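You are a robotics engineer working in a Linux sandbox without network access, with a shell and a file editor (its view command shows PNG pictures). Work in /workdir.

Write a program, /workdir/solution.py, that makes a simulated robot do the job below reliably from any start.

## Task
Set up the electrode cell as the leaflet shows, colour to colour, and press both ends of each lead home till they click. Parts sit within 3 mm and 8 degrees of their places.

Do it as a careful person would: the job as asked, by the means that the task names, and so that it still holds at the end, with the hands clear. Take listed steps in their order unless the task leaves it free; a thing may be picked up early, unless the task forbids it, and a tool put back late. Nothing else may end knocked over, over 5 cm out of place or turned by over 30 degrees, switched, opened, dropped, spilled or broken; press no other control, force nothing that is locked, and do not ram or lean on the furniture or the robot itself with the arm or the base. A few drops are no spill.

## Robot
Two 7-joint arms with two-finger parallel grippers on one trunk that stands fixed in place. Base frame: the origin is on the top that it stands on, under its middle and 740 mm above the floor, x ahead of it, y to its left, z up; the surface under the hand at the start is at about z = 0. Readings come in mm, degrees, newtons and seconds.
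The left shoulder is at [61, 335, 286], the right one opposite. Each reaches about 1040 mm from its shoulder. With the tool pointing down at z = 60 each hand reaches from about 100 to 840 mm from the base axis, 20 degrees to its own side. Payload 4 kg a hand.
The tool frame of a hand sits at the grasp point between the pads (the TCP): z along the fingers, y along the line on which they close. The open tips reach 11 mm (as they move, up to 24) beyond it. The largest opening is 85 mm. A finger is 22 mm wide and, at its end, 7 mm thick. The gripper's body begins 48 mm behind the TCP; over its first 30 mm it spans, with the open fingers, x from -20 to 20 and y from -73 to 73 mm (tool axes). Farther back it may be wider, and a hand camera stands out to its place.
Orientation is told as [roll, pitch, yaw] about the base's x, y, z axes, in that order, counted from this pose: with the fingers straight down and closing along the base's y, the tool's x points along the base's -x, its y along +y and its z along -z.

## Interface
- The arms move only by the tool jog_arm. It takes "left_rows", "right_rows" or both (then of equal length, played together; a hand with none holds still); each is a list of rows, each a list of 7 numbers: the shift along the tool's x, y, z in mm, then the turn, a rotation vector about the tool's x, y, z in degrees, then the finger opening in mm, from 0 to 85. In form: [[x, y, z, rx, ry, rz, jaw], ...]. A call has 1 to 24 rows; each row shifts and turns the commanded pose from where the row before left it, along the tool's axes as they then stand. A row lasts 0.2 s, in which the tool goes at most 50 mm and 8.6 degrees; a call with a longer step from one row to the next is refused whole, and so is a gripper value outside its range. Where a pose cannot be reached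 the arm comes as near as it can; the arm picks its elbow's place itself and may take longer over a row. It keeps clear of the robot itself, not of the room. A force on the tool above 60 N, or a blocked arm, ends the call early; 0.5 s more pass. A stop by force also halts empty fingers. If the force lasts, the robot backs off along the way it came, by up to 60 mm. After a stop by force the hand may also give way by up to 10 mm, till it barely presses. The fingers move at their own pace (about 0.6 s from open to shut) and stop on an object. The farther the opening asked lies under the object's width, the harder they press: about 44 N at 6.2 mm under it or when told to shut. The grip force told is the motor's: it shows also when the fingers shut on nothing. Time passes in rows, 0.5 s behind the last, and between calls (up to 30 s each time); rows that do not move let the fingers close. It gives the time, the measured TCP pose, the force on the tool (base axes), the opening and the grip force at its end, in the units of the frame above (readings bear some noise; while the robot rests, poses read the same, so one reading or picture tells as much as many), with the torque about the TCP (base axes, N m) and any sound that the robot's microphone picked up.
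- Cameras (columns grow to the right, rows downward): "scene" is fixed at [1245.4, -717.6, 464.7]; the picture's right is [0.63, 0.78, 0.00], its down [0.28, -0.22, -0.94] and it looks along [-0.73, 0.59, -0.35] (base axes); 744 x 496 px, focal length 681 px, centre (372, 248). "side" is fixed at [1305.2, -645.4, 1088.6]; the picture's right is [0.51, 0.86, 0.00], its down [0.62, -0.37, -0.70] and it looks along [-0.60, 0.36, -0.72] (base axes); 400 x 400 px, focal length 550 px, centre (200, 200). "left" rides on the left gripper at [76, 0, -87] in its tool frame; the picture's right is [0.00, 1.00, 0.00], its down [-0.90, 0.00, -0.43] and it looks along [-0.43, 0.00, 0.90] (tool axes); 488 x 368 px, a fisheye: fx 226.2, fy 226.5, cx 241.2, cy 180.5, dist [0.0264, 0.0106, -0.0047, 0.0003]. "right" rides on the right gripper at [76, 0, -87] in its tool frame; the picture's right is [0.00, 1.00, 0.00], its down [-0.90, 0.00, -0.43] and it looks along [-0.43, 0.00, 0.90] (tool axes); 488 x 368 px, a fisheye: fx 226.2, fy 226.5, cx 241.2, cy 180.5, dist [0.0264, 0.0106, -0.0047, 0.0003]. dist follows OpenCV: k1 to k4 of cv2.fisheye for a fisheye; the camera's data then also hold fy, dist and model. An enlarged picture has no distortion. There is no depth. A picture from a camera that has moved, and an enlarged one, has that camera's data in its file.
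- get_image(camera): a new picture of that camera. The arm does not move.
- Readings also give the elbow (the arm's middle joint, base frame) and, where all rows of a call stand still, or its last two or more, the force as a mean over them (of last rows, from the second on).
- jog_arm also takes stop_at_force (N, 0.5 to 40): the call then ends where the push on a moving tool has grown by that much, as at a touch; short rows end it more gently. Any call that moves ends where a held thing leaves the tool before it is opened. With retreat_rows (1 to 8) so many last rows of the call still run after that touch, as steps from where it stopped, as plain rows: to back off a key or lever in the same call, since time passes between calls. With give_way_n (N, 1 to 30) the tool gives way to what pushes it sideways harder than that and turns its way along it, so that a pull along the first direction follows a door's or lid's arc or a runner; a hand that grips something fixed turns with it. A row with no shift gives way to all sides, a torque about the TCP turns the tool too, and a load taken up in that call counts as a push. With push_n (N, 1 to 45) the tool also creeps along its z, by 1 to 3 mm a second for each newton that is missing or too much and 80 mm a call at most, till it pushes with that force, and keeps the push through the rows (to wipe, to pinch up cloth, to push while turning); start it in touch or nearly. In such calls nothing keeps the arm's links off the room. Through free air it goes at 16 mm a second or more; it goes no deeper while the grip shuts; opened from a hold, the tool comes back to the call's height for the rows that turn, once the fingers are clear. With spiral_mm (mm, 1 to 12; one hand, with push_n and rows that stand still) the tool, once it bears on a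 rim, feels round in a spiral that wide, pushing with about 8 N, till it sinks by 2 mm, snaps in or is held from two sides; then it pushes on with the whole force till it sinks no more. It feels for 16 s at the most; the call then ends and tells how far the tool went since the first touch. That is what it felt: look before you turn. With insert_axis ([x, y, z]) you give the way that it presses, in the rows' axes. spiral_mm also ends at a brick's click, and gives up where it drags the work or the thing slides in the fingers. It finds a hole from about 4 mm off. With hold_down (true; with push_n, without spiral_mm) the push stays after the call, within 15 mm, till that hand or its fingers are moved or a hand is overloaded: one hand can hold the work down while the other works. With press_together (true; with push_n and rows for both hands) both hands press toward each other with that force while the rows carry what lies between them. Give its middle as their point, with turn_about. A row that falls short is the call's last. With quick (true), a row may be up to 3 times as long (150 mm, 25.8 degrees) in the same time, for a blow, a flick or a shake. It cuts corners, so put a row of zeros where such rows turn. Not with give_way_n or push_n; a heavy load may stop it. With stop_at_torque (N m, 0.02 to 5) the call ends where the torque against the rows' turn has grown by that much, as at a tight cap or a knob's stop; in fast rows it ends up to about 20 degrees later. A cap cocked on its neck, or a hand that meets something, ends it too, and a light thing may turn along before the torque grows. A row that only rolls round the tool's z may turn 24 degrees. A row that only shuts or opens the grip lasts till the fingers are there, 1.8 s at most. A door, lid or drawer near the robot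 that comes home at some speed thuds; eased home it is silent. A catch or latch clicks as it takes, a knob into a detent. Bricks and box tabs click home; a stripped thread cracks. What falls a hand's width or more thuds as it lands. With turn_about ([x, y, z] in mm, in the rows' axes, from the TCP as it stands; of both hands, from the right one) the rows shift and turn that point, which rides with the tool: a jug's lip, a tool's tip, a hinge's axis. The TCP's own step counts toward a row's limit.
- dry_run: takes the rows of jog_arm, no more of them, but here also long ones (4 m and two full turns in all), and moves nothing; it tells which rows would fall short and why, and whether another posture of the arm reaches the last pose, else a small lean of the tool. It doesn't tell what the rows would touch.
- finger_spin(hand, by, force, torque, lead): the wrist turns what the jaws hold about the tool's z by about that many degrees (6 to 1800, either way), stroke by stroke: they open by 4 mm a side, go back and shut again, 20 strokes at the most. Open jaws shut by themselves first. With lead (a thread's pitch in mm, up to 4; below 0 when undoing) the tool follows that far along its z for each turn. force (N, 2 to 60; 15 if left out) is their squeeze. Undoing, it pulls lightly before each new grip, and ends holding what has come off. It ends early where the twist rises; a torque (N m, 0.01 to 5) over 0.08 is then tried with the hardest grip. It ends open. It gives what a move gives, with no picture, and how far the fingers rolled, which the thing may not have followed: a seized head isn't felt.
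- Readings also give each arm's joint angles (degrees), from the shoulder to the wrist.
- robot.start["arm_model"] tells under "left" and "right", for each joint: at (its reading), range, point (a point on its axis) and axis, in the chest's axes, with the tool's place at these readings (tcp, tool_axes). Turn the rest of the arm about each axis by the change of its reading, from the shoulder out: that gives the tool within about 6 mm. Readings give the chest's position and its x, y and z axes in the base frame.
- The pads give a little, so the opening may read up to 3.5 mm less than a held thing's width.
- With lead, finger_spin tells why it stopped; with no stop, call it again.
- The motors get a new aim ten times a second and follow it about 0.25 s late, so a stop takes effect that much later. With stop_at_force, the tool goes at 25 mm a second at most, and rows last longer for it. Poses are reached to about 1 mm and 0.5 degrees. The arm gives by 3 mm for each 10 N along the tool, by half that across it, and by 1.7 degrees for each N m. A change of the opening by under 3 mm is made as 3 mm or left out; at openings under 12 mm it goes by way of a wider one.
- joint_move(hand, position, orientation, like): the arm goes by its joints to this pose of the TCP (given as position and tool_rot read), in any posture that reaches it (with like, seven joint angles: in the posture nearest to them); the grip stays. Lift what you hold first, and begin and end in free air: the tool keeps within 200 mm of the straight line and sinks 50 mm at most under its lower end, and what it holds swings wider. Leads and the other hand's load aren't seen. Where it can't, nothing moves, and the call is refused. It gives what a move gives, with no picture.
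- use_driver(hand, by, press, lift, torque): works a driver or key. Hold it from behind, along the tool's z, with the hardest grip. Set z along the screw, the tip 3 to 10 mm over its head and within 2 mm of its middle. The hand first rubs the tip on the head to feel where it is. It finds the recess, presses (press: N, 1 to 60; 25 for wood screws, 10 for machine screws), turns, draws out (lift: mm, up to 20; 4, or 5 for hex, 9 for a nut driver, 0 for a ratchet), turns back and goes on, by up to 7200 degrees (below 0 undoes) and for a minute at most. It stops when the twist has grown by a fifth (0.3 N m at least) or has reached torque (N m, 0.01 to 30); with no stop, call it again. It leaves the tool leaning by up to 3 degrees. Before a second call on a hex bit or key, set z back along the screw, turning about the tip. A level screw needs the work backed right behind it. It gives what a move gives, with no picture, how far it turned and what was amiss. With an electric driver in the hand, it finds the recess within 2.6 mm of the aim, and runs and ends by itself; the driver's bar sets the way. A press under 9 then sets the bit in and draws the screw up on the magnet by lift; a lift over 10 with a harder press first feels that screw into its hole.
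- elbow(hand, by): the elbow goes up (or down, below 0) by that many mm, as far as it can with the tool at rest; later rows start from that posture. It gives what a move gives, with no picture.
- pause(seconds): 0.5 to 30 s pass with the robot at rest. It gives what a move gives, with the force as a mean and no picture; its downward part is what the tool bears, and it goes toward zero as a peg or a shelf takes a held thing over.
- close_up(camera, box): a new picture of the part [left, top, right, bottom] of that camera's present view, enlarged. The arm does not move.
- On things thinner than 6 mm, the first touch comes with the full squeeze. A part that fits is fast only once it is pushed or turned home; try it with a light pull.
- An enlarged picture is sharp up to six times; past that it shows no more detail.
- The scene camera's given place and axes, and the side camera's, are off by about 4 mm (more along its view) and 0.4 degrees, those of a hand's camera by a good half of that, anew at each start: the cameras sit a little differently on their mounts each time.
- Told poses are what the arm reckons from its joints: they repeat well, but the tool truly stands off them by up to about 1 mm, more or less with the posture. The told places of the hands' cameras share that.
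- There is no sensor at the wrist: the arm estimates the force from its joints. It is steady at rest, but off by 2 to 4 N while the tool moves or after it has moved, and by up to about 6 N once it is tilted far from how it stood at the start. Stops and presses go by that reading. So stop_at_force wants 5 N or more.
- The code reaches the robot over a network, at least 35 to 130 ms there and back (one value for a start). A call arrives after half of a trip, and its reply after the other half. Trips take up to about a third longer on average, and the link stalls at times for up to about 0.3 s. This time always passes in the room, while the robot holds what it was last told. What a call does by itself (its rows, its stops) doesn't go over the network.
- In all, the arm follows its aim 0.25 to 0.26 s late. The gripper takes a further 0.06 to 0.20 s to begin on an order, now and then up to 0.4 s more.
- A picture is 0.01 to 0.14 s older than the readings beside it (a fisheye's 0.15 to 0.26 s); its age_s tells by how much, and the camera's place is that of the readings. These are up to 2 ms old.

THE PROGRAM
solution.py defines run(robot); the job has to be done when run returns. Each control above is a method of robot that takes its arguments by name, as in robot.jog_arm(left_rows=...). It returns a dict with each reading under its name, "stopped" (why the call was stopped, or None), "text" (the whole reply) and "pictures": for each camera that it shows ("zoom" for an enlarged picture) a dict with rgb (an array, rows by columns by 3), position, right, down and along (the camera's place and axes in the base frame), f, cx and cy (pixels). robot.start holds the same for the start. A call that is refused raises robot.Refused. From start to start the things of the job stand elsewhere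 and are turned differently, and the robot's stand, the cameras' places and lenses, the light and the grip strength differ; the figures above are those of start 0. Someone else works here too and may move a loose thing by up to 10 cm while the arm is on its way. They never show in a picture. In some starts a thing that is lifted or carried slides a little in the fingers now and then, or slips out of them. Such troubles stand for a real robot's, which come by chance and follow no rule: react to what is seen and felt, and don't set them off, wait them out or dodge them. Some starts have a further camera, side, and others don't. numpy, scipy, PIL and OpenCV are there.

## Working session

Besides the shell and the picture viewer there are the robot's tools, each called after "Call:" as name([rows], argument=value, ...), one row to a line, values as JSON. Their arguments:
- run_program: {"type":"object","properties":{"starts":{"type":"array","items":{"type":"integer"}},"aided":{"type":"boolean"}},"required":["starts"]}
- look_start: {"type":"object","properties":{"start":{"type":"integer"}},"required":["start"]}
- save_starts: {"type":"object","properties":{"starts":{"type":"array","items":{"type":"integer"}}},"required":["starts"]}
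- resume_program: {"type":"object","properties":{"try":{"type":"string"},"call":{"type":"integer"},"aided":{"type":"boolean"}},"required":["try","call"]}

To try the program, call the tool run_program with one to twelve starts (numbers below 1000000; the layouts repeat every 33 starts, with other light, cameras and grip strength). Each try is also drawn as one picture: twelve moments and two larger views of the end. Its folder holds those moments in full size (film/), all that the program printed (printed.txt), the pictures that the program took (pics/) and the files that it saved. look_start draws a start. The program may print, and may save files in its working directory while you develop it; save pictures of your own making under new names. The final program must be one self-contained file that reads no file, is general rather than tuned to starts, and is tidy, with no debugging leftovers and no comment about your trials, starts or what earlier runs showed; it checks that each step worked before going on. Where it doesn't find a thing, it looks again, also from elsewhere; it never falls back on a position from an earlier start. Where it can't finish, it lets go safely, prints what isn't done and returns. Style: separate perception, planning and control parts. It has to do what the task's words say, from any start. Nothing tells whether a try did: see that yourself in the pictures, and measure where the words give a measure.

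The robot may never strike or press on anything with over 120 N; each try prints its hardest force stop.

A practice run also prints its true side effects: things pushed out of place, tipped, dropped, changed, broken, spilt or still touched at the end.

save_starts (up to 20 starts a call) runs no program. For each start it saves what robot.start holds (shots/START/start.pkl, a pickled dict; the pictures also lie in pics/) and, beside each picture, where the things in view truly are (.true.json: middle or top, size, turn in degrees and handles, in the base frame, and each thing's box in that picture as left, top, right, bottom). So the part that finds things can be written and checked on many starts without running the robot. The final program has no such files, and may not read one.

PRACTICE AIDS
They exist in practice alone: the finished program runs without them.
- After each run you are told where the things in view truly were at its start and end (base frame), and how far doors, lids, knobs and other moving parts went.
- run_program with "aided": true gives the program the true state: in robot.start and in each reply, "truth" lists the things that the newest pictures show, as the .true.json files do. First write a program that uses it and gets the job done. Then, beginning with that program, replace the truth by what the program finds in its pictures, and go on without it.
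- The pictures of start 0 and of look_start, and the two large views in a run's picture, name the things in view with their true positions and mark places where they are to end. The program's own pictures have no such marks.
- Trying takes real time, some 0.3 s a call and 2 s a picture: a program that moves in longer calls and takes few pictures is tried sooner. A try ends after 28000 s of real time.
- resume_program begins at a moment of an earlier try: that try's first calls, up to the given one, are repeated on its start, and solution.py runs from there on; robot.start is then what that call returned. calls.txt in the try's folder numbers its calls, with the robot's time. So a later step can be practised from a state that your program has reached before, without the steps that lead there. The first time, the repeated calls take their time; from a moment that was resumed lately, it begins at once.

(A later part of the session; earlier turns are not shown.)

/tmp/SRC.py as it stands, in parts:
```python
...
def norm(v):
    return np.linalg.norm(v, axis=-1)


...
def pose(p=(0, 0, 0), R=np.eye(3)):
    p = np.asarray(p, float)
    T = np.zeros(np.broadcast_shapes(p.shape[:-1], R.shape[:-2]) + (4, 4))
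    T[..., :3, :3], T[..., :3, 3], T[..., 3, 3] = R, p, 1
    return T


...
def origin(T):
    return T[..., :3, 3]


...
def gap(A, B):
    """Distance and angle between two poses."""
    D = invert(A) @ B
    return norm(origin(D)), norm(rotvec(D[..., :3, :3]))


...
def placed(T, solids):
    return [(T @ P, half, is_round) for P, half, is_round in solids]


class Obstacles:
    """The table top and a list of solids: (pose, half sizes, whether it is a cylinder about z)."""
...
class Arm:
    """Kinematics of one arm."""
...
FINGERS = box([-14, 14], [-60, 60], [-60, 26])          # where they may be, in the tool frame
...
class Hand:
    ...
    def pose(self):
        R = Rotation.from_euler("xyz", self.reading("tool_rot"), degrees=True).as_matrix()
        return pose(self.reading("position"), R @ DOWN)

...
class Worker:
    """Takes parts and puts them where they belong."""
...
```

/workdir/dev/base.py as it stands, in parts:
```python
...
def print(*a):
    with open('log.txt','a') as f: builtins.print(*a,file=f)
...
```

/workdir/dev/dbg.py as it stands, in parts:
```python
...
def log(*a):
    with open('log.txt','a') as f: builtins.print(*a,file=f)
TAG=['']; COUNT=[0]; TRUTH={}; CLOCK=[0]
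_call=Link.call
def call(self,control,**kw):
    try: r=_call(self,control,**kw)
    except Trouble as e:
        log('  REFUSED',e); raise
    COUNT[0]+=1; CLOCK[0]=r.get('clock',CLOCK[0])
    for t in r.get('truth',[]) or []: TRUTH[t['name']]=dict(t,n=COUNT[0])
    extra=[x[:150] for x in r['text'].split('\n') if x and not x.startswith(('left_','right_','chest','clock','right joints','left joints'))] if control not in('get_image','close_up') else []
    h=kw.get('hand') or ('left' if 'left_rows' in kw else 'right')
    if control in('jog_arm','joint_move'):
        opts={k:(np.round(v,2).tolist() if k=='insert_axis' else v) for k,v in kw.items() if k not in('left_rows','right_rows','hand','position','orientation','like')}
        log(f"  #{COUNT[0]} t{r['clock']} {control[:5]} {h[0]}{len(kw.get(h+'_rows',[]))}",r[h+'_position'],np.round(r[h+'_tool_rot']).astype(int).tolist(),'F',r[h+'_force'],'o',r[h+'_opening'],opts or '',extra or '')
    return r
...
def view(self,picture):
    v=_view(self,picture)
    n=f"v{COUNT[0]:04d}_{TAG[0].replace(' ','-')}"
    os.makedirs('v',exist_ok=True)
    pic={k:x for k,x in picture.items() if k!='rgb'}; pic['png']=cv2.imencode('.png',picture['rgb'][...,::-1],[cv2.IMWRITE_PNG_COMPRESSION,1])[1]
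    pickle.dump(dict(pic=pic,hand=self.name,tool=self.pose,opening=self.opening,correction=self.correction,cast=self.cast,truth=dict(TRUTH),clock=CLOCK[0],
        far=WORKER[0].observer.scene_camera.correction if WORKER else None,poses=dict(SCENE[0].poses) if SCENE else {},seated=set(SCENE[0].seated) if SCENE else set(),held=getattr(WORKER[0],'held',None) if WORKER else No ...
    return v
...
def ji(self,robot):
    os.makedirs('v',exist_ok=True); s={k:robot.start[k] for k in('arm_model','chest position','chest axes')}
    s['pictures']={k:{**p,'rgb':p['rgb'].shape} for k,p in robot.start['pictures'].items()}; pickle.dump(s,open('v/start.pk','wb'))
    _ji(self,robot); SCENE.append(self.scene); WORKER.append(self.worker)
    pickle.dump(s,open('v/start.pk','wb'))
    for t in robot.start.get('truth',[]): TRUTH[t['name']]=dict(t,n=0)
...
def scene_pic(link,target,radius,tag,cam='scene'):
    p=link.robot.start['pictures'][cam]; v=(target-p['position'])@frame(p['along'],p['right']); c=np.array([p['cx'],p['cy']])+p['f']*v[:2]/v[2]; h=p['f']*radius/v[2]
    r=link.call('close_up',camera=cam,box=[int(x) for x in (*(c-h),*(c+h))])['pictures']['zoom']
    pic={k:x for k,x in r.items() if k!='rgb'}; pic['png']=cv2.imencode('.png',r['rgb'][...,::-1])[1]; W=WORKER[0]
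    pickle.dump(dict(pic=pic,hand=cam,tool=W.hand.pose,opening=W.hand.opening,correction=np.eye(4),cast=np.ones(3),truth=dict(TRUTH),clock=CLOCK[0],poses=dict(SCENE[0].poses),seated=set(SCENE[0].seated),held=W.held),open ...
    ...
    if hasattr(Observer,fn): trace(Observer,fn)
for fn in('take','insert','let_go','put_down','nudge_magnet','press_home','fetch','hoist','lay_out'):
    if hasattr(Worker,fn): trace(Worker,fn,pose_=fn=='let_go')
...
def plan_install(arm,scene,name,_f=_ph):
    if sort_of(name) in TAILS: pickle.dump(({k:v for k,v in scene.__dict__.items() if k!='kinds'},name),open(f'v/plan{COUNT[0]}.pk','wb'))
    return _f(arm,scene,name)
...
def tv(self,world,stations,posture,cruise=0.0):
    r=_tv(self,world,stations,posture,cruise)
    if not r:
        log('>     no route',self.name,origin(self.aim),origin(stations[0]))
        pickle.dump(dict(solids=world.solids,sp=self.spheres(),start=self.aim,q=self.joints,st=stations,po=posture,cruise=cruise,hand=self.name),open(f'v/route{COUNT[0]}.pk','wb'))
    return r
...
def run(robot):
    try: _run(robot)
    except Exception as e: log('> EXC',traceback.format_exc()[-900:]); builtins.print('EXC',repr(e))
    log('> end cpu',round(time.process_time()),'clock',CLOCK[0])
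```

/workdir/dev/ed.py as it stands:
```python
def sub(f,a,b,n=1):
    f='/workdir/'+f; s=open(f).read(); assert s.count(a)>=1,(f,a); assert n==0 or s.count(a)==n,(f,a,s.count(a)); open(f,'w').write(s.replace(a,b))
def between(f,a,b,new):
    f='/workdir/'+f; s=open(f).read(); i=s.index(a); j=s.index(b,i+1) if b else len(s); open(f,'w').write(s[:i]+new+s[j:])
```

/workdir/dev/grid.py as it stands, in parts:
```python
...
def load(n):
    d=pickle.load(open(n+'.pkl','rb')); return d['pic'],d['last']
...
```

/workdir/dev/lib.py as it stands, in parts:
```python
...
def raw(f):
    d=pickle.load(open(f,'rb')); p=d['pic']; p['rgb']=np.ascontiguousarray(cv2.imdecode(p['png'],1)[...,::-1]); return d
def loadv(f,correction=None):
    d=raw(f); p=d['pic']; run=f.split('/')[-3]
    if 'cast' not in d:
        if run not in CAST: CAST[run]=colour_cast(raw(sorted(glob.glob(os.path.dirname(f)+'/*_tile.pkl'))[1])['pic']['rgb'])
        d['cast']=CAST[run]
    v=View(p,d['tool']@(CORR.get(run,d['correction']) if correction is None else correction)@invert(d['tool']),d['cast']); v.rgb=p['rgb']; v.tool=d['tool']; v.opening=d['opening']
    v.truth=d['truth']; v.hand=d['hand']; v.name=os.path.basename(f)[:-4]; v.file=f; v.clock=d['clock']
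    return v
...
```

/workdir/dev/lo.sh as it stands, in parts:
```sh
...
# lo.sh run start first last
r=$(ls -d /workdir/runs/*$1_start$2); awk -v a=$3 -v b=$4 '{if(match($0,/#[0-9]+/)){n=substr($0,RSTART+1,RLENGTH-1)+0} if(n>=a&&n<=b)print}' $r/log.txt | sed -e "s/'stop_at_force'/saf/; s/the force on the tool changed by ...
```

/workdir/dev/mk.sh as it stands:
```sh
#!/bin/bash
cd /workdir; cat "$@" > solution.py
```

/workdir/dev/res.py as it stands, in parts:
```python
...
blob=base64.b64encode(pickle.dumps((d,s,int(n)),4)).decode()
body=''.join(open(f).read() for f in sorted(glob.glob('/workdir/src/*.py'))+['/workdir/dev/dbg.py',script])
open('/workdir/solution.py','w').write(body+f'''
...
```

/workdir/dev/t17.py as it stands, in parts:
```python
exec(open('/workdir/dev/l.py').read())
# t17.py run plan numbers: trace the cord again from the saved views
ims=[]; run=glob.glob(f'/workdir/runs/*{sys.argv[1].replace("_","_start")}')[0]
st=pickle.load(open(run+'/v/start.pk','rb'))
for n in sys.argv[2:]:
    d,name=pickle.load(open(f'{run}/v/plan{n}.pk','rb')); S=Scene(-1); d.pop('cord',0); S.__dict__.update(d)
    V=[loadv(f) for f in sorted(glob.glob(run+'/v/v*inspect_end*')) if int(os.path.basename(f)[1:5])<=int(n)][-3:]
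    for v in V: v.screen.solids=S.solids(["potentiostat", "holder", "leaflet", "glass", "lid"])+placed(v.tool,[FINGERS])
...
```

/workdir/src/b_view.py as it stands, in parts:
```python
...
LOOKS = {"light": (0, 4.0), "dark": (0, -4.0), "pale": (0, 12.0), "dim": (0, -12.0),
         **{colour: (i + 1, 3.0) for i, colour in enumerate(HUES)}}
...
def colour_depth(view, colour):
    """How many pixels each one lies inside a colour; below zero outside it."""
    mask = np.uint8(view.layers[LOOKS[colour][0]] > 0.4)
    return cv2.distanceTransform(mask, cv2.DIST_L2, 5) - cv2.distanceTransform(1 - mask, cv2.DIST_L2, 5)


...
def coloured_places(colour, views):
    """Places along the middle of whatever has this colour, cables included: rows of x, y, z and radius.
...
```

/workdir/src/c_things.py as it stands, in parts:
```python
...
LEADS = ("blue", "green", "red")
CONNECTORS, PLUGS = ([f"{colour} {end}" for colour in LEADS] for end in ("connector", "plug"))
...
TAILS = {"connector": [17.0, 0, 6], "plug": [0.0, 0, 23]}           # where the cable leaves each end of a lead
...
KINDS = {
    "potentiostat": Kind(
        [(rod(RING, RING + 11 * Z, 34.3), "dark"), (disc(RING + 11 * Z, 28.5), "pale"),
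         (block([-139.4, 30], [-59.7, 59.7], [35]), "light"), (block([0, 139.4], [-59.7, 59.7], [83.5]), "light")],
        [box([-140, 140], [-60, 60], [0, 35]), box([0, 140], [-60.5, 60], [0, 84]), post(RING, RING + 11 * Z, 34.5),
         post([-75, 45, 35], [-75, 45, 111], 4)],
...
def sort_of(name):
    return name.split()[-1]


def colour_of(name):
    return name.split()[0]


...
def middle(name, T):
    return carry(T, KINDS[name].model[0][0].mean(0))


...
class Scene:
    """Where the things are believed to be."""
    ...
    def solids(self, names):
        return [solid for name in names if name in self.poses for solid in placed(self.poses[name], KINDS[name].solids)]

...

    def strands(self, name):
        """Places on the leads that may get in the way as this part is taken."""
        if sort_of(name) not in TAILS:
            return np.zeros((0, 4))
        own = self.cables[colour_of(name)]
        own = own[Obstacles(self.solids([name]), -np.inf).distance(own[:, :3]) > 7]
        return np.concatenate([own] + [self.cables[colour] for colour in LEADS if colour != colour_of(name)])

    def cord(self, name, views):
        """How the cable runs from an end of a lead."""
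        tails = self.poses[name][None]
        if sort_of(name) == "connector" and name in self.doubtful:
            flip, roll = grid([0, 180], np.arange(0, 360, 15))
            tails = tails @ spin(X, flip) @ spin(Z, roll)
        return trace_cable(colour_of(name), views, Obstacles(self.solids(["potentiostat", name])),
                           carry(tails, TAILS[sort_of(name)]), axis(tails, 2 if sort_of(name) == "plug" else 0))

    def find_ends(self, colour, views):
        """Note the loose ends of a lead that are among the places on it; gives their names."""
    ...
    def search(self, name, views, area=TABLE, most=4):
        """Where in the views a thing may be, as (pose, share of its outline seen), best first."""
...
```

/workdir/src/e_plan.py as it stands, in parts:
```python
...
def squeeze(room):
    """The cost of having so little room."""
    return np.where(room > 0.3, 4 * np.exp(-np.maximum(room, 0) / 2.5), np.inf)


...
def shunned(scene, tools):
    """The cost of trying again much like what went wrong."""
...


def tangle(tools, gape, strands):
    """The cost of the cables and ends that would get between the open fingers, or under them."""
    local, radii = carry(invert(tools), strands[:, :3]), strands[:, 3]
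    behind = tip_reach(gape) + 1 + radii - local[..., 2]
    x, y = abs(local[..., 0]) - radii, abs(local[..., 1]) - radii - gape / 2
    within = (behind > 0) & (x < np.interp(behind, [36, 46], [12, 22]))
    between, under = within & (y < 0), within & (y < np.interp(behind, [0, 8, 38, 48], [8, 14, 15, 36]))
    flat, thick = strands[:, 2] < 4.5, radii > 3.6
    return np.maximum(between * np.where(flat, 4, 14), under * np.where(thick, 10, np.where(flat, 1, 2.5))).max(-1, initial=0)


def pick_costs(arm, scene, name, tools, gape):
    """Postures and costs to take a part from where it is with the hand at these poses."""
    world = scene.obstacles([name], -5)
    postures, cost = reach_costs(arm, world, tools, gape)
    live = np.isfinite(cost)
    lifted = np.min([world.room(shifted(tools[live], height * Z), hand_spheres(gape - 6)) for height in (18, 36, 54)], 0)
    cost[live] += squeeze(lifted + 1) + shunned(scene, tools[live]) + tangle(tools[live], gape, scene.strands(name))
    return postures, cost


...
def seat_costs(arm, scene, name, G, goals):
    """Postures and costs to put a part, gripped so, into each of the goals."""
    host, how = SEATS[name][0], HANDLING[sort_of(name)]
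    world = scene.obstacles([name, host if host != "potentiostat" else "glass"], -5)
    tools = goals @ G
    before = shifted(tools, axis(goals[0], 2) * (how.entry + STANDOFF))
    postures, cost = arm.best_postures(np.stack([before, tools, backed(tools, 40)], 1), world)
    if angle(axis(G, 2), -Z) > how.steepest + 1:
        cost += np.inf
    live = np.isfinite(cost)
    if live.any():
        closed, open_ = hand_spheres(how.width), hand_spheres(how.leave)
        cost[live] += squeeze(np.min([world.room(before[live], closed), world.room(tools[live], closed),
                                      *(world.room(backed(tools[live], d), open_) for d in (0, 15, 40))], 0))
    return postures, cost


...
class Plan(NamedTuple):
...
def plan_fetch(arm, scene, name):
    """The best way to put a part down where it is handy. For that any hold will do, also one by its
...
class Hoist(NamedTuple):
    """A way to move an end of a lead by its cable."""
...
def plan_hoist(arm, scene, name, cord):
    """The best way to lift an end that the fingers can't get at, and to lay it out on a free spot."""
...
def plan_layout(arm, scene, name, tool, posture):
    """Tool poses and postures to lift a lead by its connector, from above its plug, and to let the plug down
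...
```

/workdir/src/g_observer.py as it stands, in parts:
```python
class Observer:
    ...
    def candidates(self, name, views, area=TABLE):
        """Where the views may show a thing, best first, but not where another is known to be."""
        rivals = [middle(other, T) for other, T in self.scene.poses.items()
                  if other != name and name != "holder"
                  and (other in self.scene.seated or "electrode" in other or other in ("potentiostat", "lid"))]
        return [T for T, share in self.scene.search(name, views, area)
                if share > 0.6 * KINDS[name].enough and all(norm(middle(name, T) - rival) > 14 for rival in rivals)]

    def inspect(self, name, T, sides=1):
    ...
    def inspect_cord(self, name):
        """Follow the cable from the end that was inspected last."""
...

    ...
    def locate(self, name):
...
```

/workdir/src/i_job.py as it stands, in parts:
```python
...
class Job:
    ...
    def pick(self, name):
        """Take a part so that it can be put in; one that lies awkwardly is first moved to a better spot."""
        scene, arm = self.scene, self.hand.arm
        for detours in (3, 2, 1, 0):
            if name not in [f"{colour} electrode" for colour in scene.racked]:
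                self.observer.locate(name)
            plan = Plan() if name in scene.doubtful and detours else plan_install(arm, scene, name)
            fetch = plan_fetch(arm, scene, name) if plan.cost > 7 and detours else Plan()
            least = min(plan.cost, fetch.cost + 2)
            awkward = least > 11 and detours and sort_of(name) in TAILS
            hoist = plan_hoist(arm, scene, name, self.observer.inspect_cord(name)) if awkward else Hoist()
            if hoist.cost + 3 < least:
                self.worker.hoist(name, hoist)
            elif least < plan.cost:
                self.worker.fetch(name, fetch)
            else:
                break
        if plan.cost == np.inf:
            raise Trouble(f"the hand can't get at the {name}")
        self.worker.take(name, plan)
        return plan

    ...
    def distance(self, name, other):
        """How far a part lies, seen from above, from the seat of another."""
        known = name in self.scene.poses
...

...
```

View /tmp/v.png

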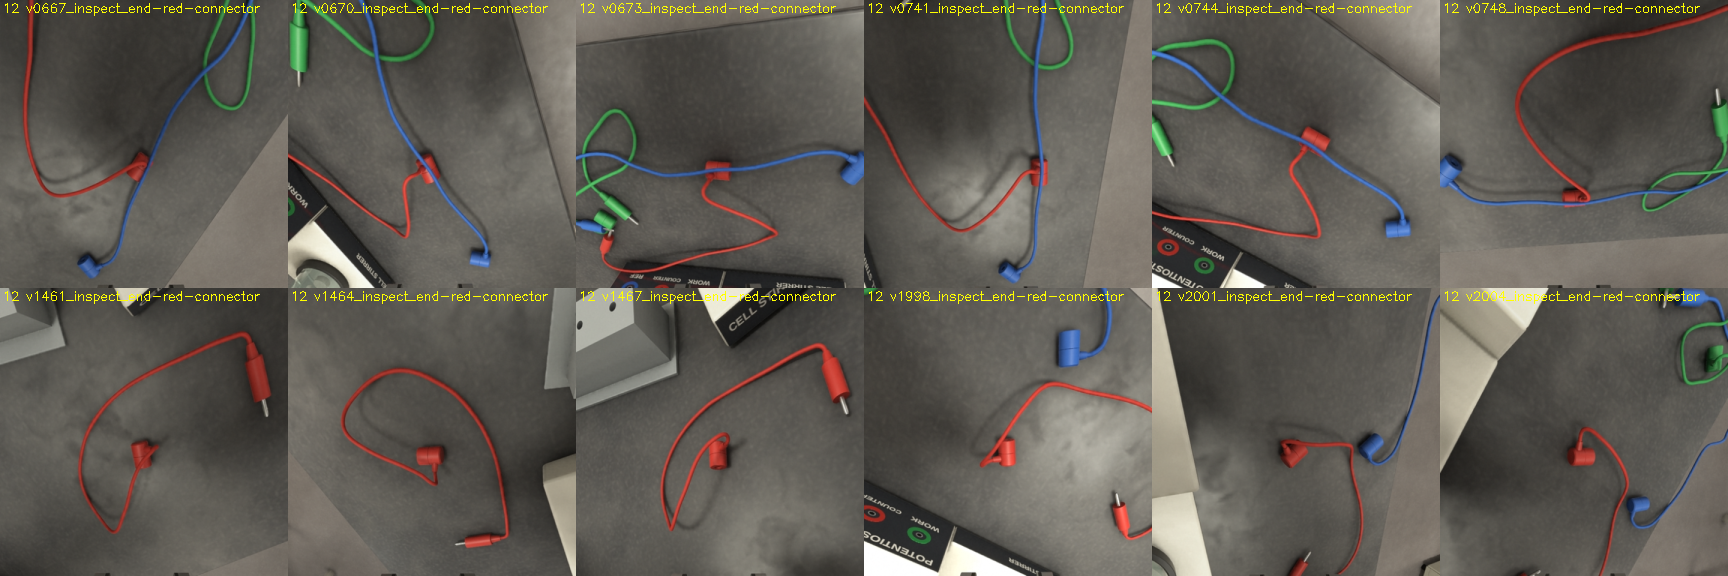

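```bash
cd /workdir; cat > /tmp/e.py <<'E'
exec(open('/workdir/dev/ed.py').read())
sub('src/b_view.py','''    """How many pixels each one lies inside a colour; below zero outside it."""
    mask = np.uint8(view.layers[LOOKS[colour][0]] > 0.4)
''','''    """How many pixels each one lies inside a colour; below zero outside it. A cable across it doesn't count."""
    mask = np.uint8(view.layers[LOOKS[colour][0]] > 0.4)
    crossed = cv2.dilate(np.uint8(np.delete(view.layers, [0, LOOKS[colour][0]], 0).max(0) > 0.4), np.ones((5, 5), np.uint8))
    mask |= crossed & cv2.morphologyEx(mask, cv2.MORPH_CLOSE, cv2.getStructuringElement(cv2.MORPH_ELLIPSE, (21, 21)))
''')
between('src/c_things.py','    def strands(self','    def cord(','''    def strands(self, name):
        """Places that may get in the way as this part is taken: on its own lead, and on the others."""
        if sort_of(name) not in TAILS:
            return np.zeros((2, 0, 4))
        own = self.cables[colour_of(name)]
        own = own[Obstacles(self.solids([name]), -np.inf).distance(own[:, :3]) > 7]
        others = [self.cables[colour] for colour in LEADS if colour != colour_of(name)]
        return own[own[:, 3] <= 3.6], np.concatenate([own[own[:, 3] > 3.6], *others])

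''')
sub('src/e_plan.py','''def tangle(tools, gape, strands):
    """The cost of the cables and ends that would get between the open fingers, or under them."""''','''def tangle(tools, gape, strands, snag=14.0):
    """The cost of the cables and ends that would get under the open fingers, or between them and be snagged."""''')
sub('src/e_plan.py','''between * np.where(flat, 4, 14), under * np.where(thick, 10, np.where(flat, 1, 2.5))''','''between * np.where(flat, 0.3, 1) * snag, under * np.where(thick, 12, np.where(flat, 1, 3))''')
sub('src/e_plan.py','''    between, under = within & (y < 0), within & (y < np.interp(behind, [0, 8, 38, 48], [8, 14, 15, 36]))
''','''    between, under = within & (y < 0), within & (y > -2 * radii) & (y < np.interp(behind, [0, 8, 38, 48], [8, 14, 15, 36]))
''')
sub('src/e_plan.py','''    cost[live] += squeeze(lifted + 1) + shunned(scene, tools[live]) + tangle(tools[live], gape, scene.strands(name))
''','''    own, others = scene.strands(name)
    cost[live] += squeeze(lifted + 1) + shunned(scene, tools[live]) + tangle(tools[live], gape, own, 1.5) + tangle(tools[live], gape, others)
''')
between('src/i_job.py','        for detours in (3, 2, 1, 0):','            else:\n                break','''        for toll in (2, 4, 6, np.inf):                    # what a further detour has to save
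            if name not in [f"{colour} electrode" for colour in scene.racked]:
                self.observer.locate(name)
            plan = Plan() if name in scene.doubtful and toll < np.inf else plan_install(arm, scene, name)
            fetch = plan_fetch(arm, scene, name) if plan.cost > 5 + toll else Plan()
            least = min(plan.cost, fetch.cost + toll)
            awkward = least > 8 + toll and sort_of(name) in TAILS
            hoist = plan_hoist(arm, scene, name, self.observer.inspect_cord(name)) if awkward else Hoist()
            if hoist.cost + 4 + toll < least:
                self.worker.hoist(name, hoist)
            elif least < plan.cost:
                self.worker.fetch(name, fetch)
''')
sub('src/g_observer.py','''        return [T for T, share in self.scene.search(name, views, area)
                if share > 0.6 * KINDS[name].enough and all(norm(middle(name, T) - rival) > 14 for rival in rivals)]
''','''        found = [T for T, share in self.scene.search(name, views, area)
                 if share > 0.6 * KINDS[name].enough and all(norm(middle(name, T) - rival) > 14 for rival in rivals)]
        plugs = [self.scene.poses[other] for other in PLUGS if other in self.scene.poses and name in CONNECTORS]
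        return sorted(found, key=lambda T: any(gap(T, other)[0] < 18 for other in plugs))     # a plug passes for a connector
''')
sub('dev/dbg.py','''    try: r=_call(self,control,**kw)
    except Trouble as e:
        log('  REFUSED',e); raise
''','''    if COUNT[0]>LIMIT[0] or time.time()-T0>LIMIT[1]*60: raise RuntimeError('dev limit')
    try: r=_call(self,control,**kw)
    except Trouble as e:
        log('> REFUSED',e)
        if control!='joint_move': raise RuntimeError(str(e))
        raise
''')
sub('dev/dbg.py',"TAG=[''];","T0=time.time(); LIMIT=[1150,42]\nTAG=[''];")
sub('dev/dbg.py',"box=[int(x) for x in (*(c-h),*(c+h))]","box=[int(x) for x in (*np.maximum(c-h,0),*np.minimum(c+h,[744,496]))]")
sub('dev/dbg.py',"traceback.format_exc()[-900:]","repr(e),[f'{f.name}:{f.lineno}' for f in traceback.extract_tb(e.__traceback__)][-7:]")
E
python /tmp/e.py; cat > dev/x5.py <<'E'
_lo=Worker.lay_out
def lo(self,name,plan):
    h=self.hand; L=h.link; r,t=h.rest,h.travel; first=not self.scene.seated&set(CONNECTORS)
    def pic(): scene_pic(L,np.array([560,200*self.scene.open_side,200.]),400,'sw')
    def rest(s=0.5):
        if not first: return r(s)
        for i in range(3): r(0.6); pic()
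    def tv(*a): x=t(*a); pic(); return x
    h.rest,h.travel=rest,tv
    try: _lo(self,name,plan)
    finally: del h.rest,h.travel
    pic()
Worker.lay_out=lo
E
cat > dev/t18.py <<'E'
exec(open('/workdir/dev/l.py').read())
# t18.py run dump numbers (last of three views): find ends again and plan
run=glob.glob(f'/workdir/runs/*{sys.argv[1].replace("_","_start")}')[0]; st=pickle.load(open(run+'/v/start.pk','rb'))
for n in sys.argv[2:]:
    F=[f for f in sorted(glob.glob(run+'/v/v*inspect_end*')) if int(os.path.basename(f)[1:5])<=int(n)][-3:]; V=[loadv(f) for f in F]; d=raw(F[-1]); name=V[0].name.split('-',1)[1].replace('-',' ')
    S=Scene(-1 if V[0].hand=='right' else 1); S.poses.update(d['poses']); S.seated=set(d['seated'])
    for v in V: v.screen.solids=S.solids(["potentiostat", "holder", "leaflet", "glass", "lid"])+placed(v.tool,[FINGERS])
    t=time.time(); S.cables={c:coloured_places(c,V) for c in LEADS}; f=S.find_ends(colour_of(name),V); print(n,name,f,S.doubtful,f'{time.time()-t:.1f}s',end=' ')
    arm=Arm(st['arm_model'][V[0].hand],pose(st['chest position'],np.array(st['chest axes']).T))
    if name in f:
        p=plan_install(arm,S,name); print(origin(S.poses[name]),f'{p.cost:.1f} {plan_fetch(arm,S,name).cost:.1f} {plan_hoist(arm,S,name,S.cord(name,V)).cost:.1f}',end='')
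        if p.cost<np.inf and 'conn' in name: print([origin(T).round() for T,q in plan_layout(arm,S,name,p.goal@p.grasp,p.place_posture)],end='')
    print()
E
python dev/t18.py 030_12 272 673 748 877 1371 1467 2004 1701 485;python dev/t18.py 029_12 487 618 762
```

```text
272 red connector ['red connector'] set() 0.6s [ 515.17 -278.44    7.21] 6.6 5.3 5.8[array([ 854., -197.,  601.]), array([ 401., -359.,  595.])]
673 red connector ['red connector'] set() 0.7s [ 521.41 -311.98    5.91] 20.2 16.0 4.1[array([ 854., -197.,  601.]), array([ 341., -359.,  595.])]
748 red connector ['red connector'] set() 0.7s [ 518.38 -343.28    6.18] 23.6 16.4 5.2[array([ 684., -212.,  602.]), array([ 341., -359.,  595.])]
877 green connector ['green connector', 'green plug'] set() 1.2s [ 663.49 -328.09   10.77] inf inf 4.8
1371 red connector ['red connector'] set() 0.6s [ 349.55 -373.44    7.11] 7.9 4.0 3.7[array([ 686., -208.,  600.]), array([ 461., -359.,  595.])]
1467 red connector ['red connector', 'red plug'] set() 1.1s [ 345.67 -260.5     7.21] 8.4 4.3 3.3[array([ 450., -258.,  601.]), array([ 401., -359.,  595.])]
2004 red connector ['red connector', 'red plug'] set() 1.4s [ 522.04 -271.31    7.23] 6.7 3.7 4.6[array([ 389., -275.,  601.]), array([ 401., -359.,  595.])]
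1701 green connector ['green connector', 'green plug'] set() 1.2s [ 702.41 -357.91    7.16] 11.2 5.7 5.3[array([ 637., -264.,  601.]), array([ 401., -359.,  595.])]
485 blue connector ['blue connector'] set() 0.6s [ 699.78 -356.94    7.04] 10.8 7.1 12.4[array([666., -43., 602.]), array([ 401., -359.,  595.])]
487 red connector ['red connector'] {'red connector'} 0.7s [ 516.42 -276.93    7.28] 20.0 11.4 8.1[array([ 852., -197.,  601.]), array([ 401., -359.,  595.])]
618 green plug ['green plug'] set() 0.5s [ 603.81 -208.83    5.09] 18.1 14.3 7.3
762 red plug ['red plug'] set() 0.4s [ 652.43 -251.54    6.68] 7.0 4.1 4.0
```

```bash
cd /workdir; rm -rf runs/030_start12/pics runs/02[0-4]*/pics runs/01*/pics; dev/mk.sh src/*.py dev/dbg.py dev/x5.py; python -c "exec(open('solution.py').read())"; cat > dev/sum.py <<'E'
# sum.py RUN [starts]: one line for each try, and its troubles
import sys,glob,re,os
runs=sorted(glob.glob(f'/workdir/runs/{sys.argv[1]}_start*'),key=lambda r:int(r.split('start')[1]))
ab=lambda n:''.join(w[0] for w in n.split()) if ' ' in n else n[:2]
for r in runs:
    s=r.split('start')[1]
    if sys.argv[2:] and s not in sys.argv[2:]: continue
    L=[l for l in open(r+'/log.txt') if l[0]=='>']; out=[]; pend=''
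    for l in L:
        m=re.match(r'> *#(\d+) (\w+) ((?:\w+ (?:electrode|connector|plug))|\w+|) ?(.*)',l)
        if l.startswith('> EXC') or l.startswith('> REFUSED') : out.append(l[2:230].strip())
        if 'no route' in l: pend+='R'
        if re.match(r'> +press',l): pend+='.'
        if re.match(r'> +seek',l): pend+='s'
        if not m: continue
        n,fn,name,rest=m.groups()
        if fn in('fetch','hoist','nudge_magnet','press_home','put_down') and not(fn=='put_down' and l[1]==' '): pend+={'fetch':'F','hoist':'H','nudge_magnet':'n','press_home':'P','put_down':'B'}[fn]
        if fn in('inspect','inspect_end') and '= False' in rest: pend+='?'
        if fn=='attempt':
            t=re.search(r'TROUBLE (.*?)( true#|$)',rest); out.append(ab(name)+pend+(f'#{n}[{t.group(1).strip().replace("the ","").replace(name+" ","")}]' if t else '')); pend=''
    print(s+':',' '.join(out),pend,'|',re.findall(r'#(\d+)',''.join(L[-6:]))[-1:],L[-1][2:].strip(),open(r+'/printed.txt').read().strip()[:200] if os.path.exists(r+'/printed.txt') else '')
E
python dev/sum.py 029
```

```text
12: rcF#496[something is under fingers] rcF.... gpH??H.. rp.. bpHHH???#966[hand can't get at blue plug] bpH#994[something is under fingers] bpH#1022[something is under fingers] bpH#1050[something is under fingers] bpH#1077[something is under fingers] bpH#1105[something is under fingers] EXC ures[name] > 0)  | ['1105'] end cpu 54 clock 1742.2 EXC Trouble('something is under the fingers')
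```

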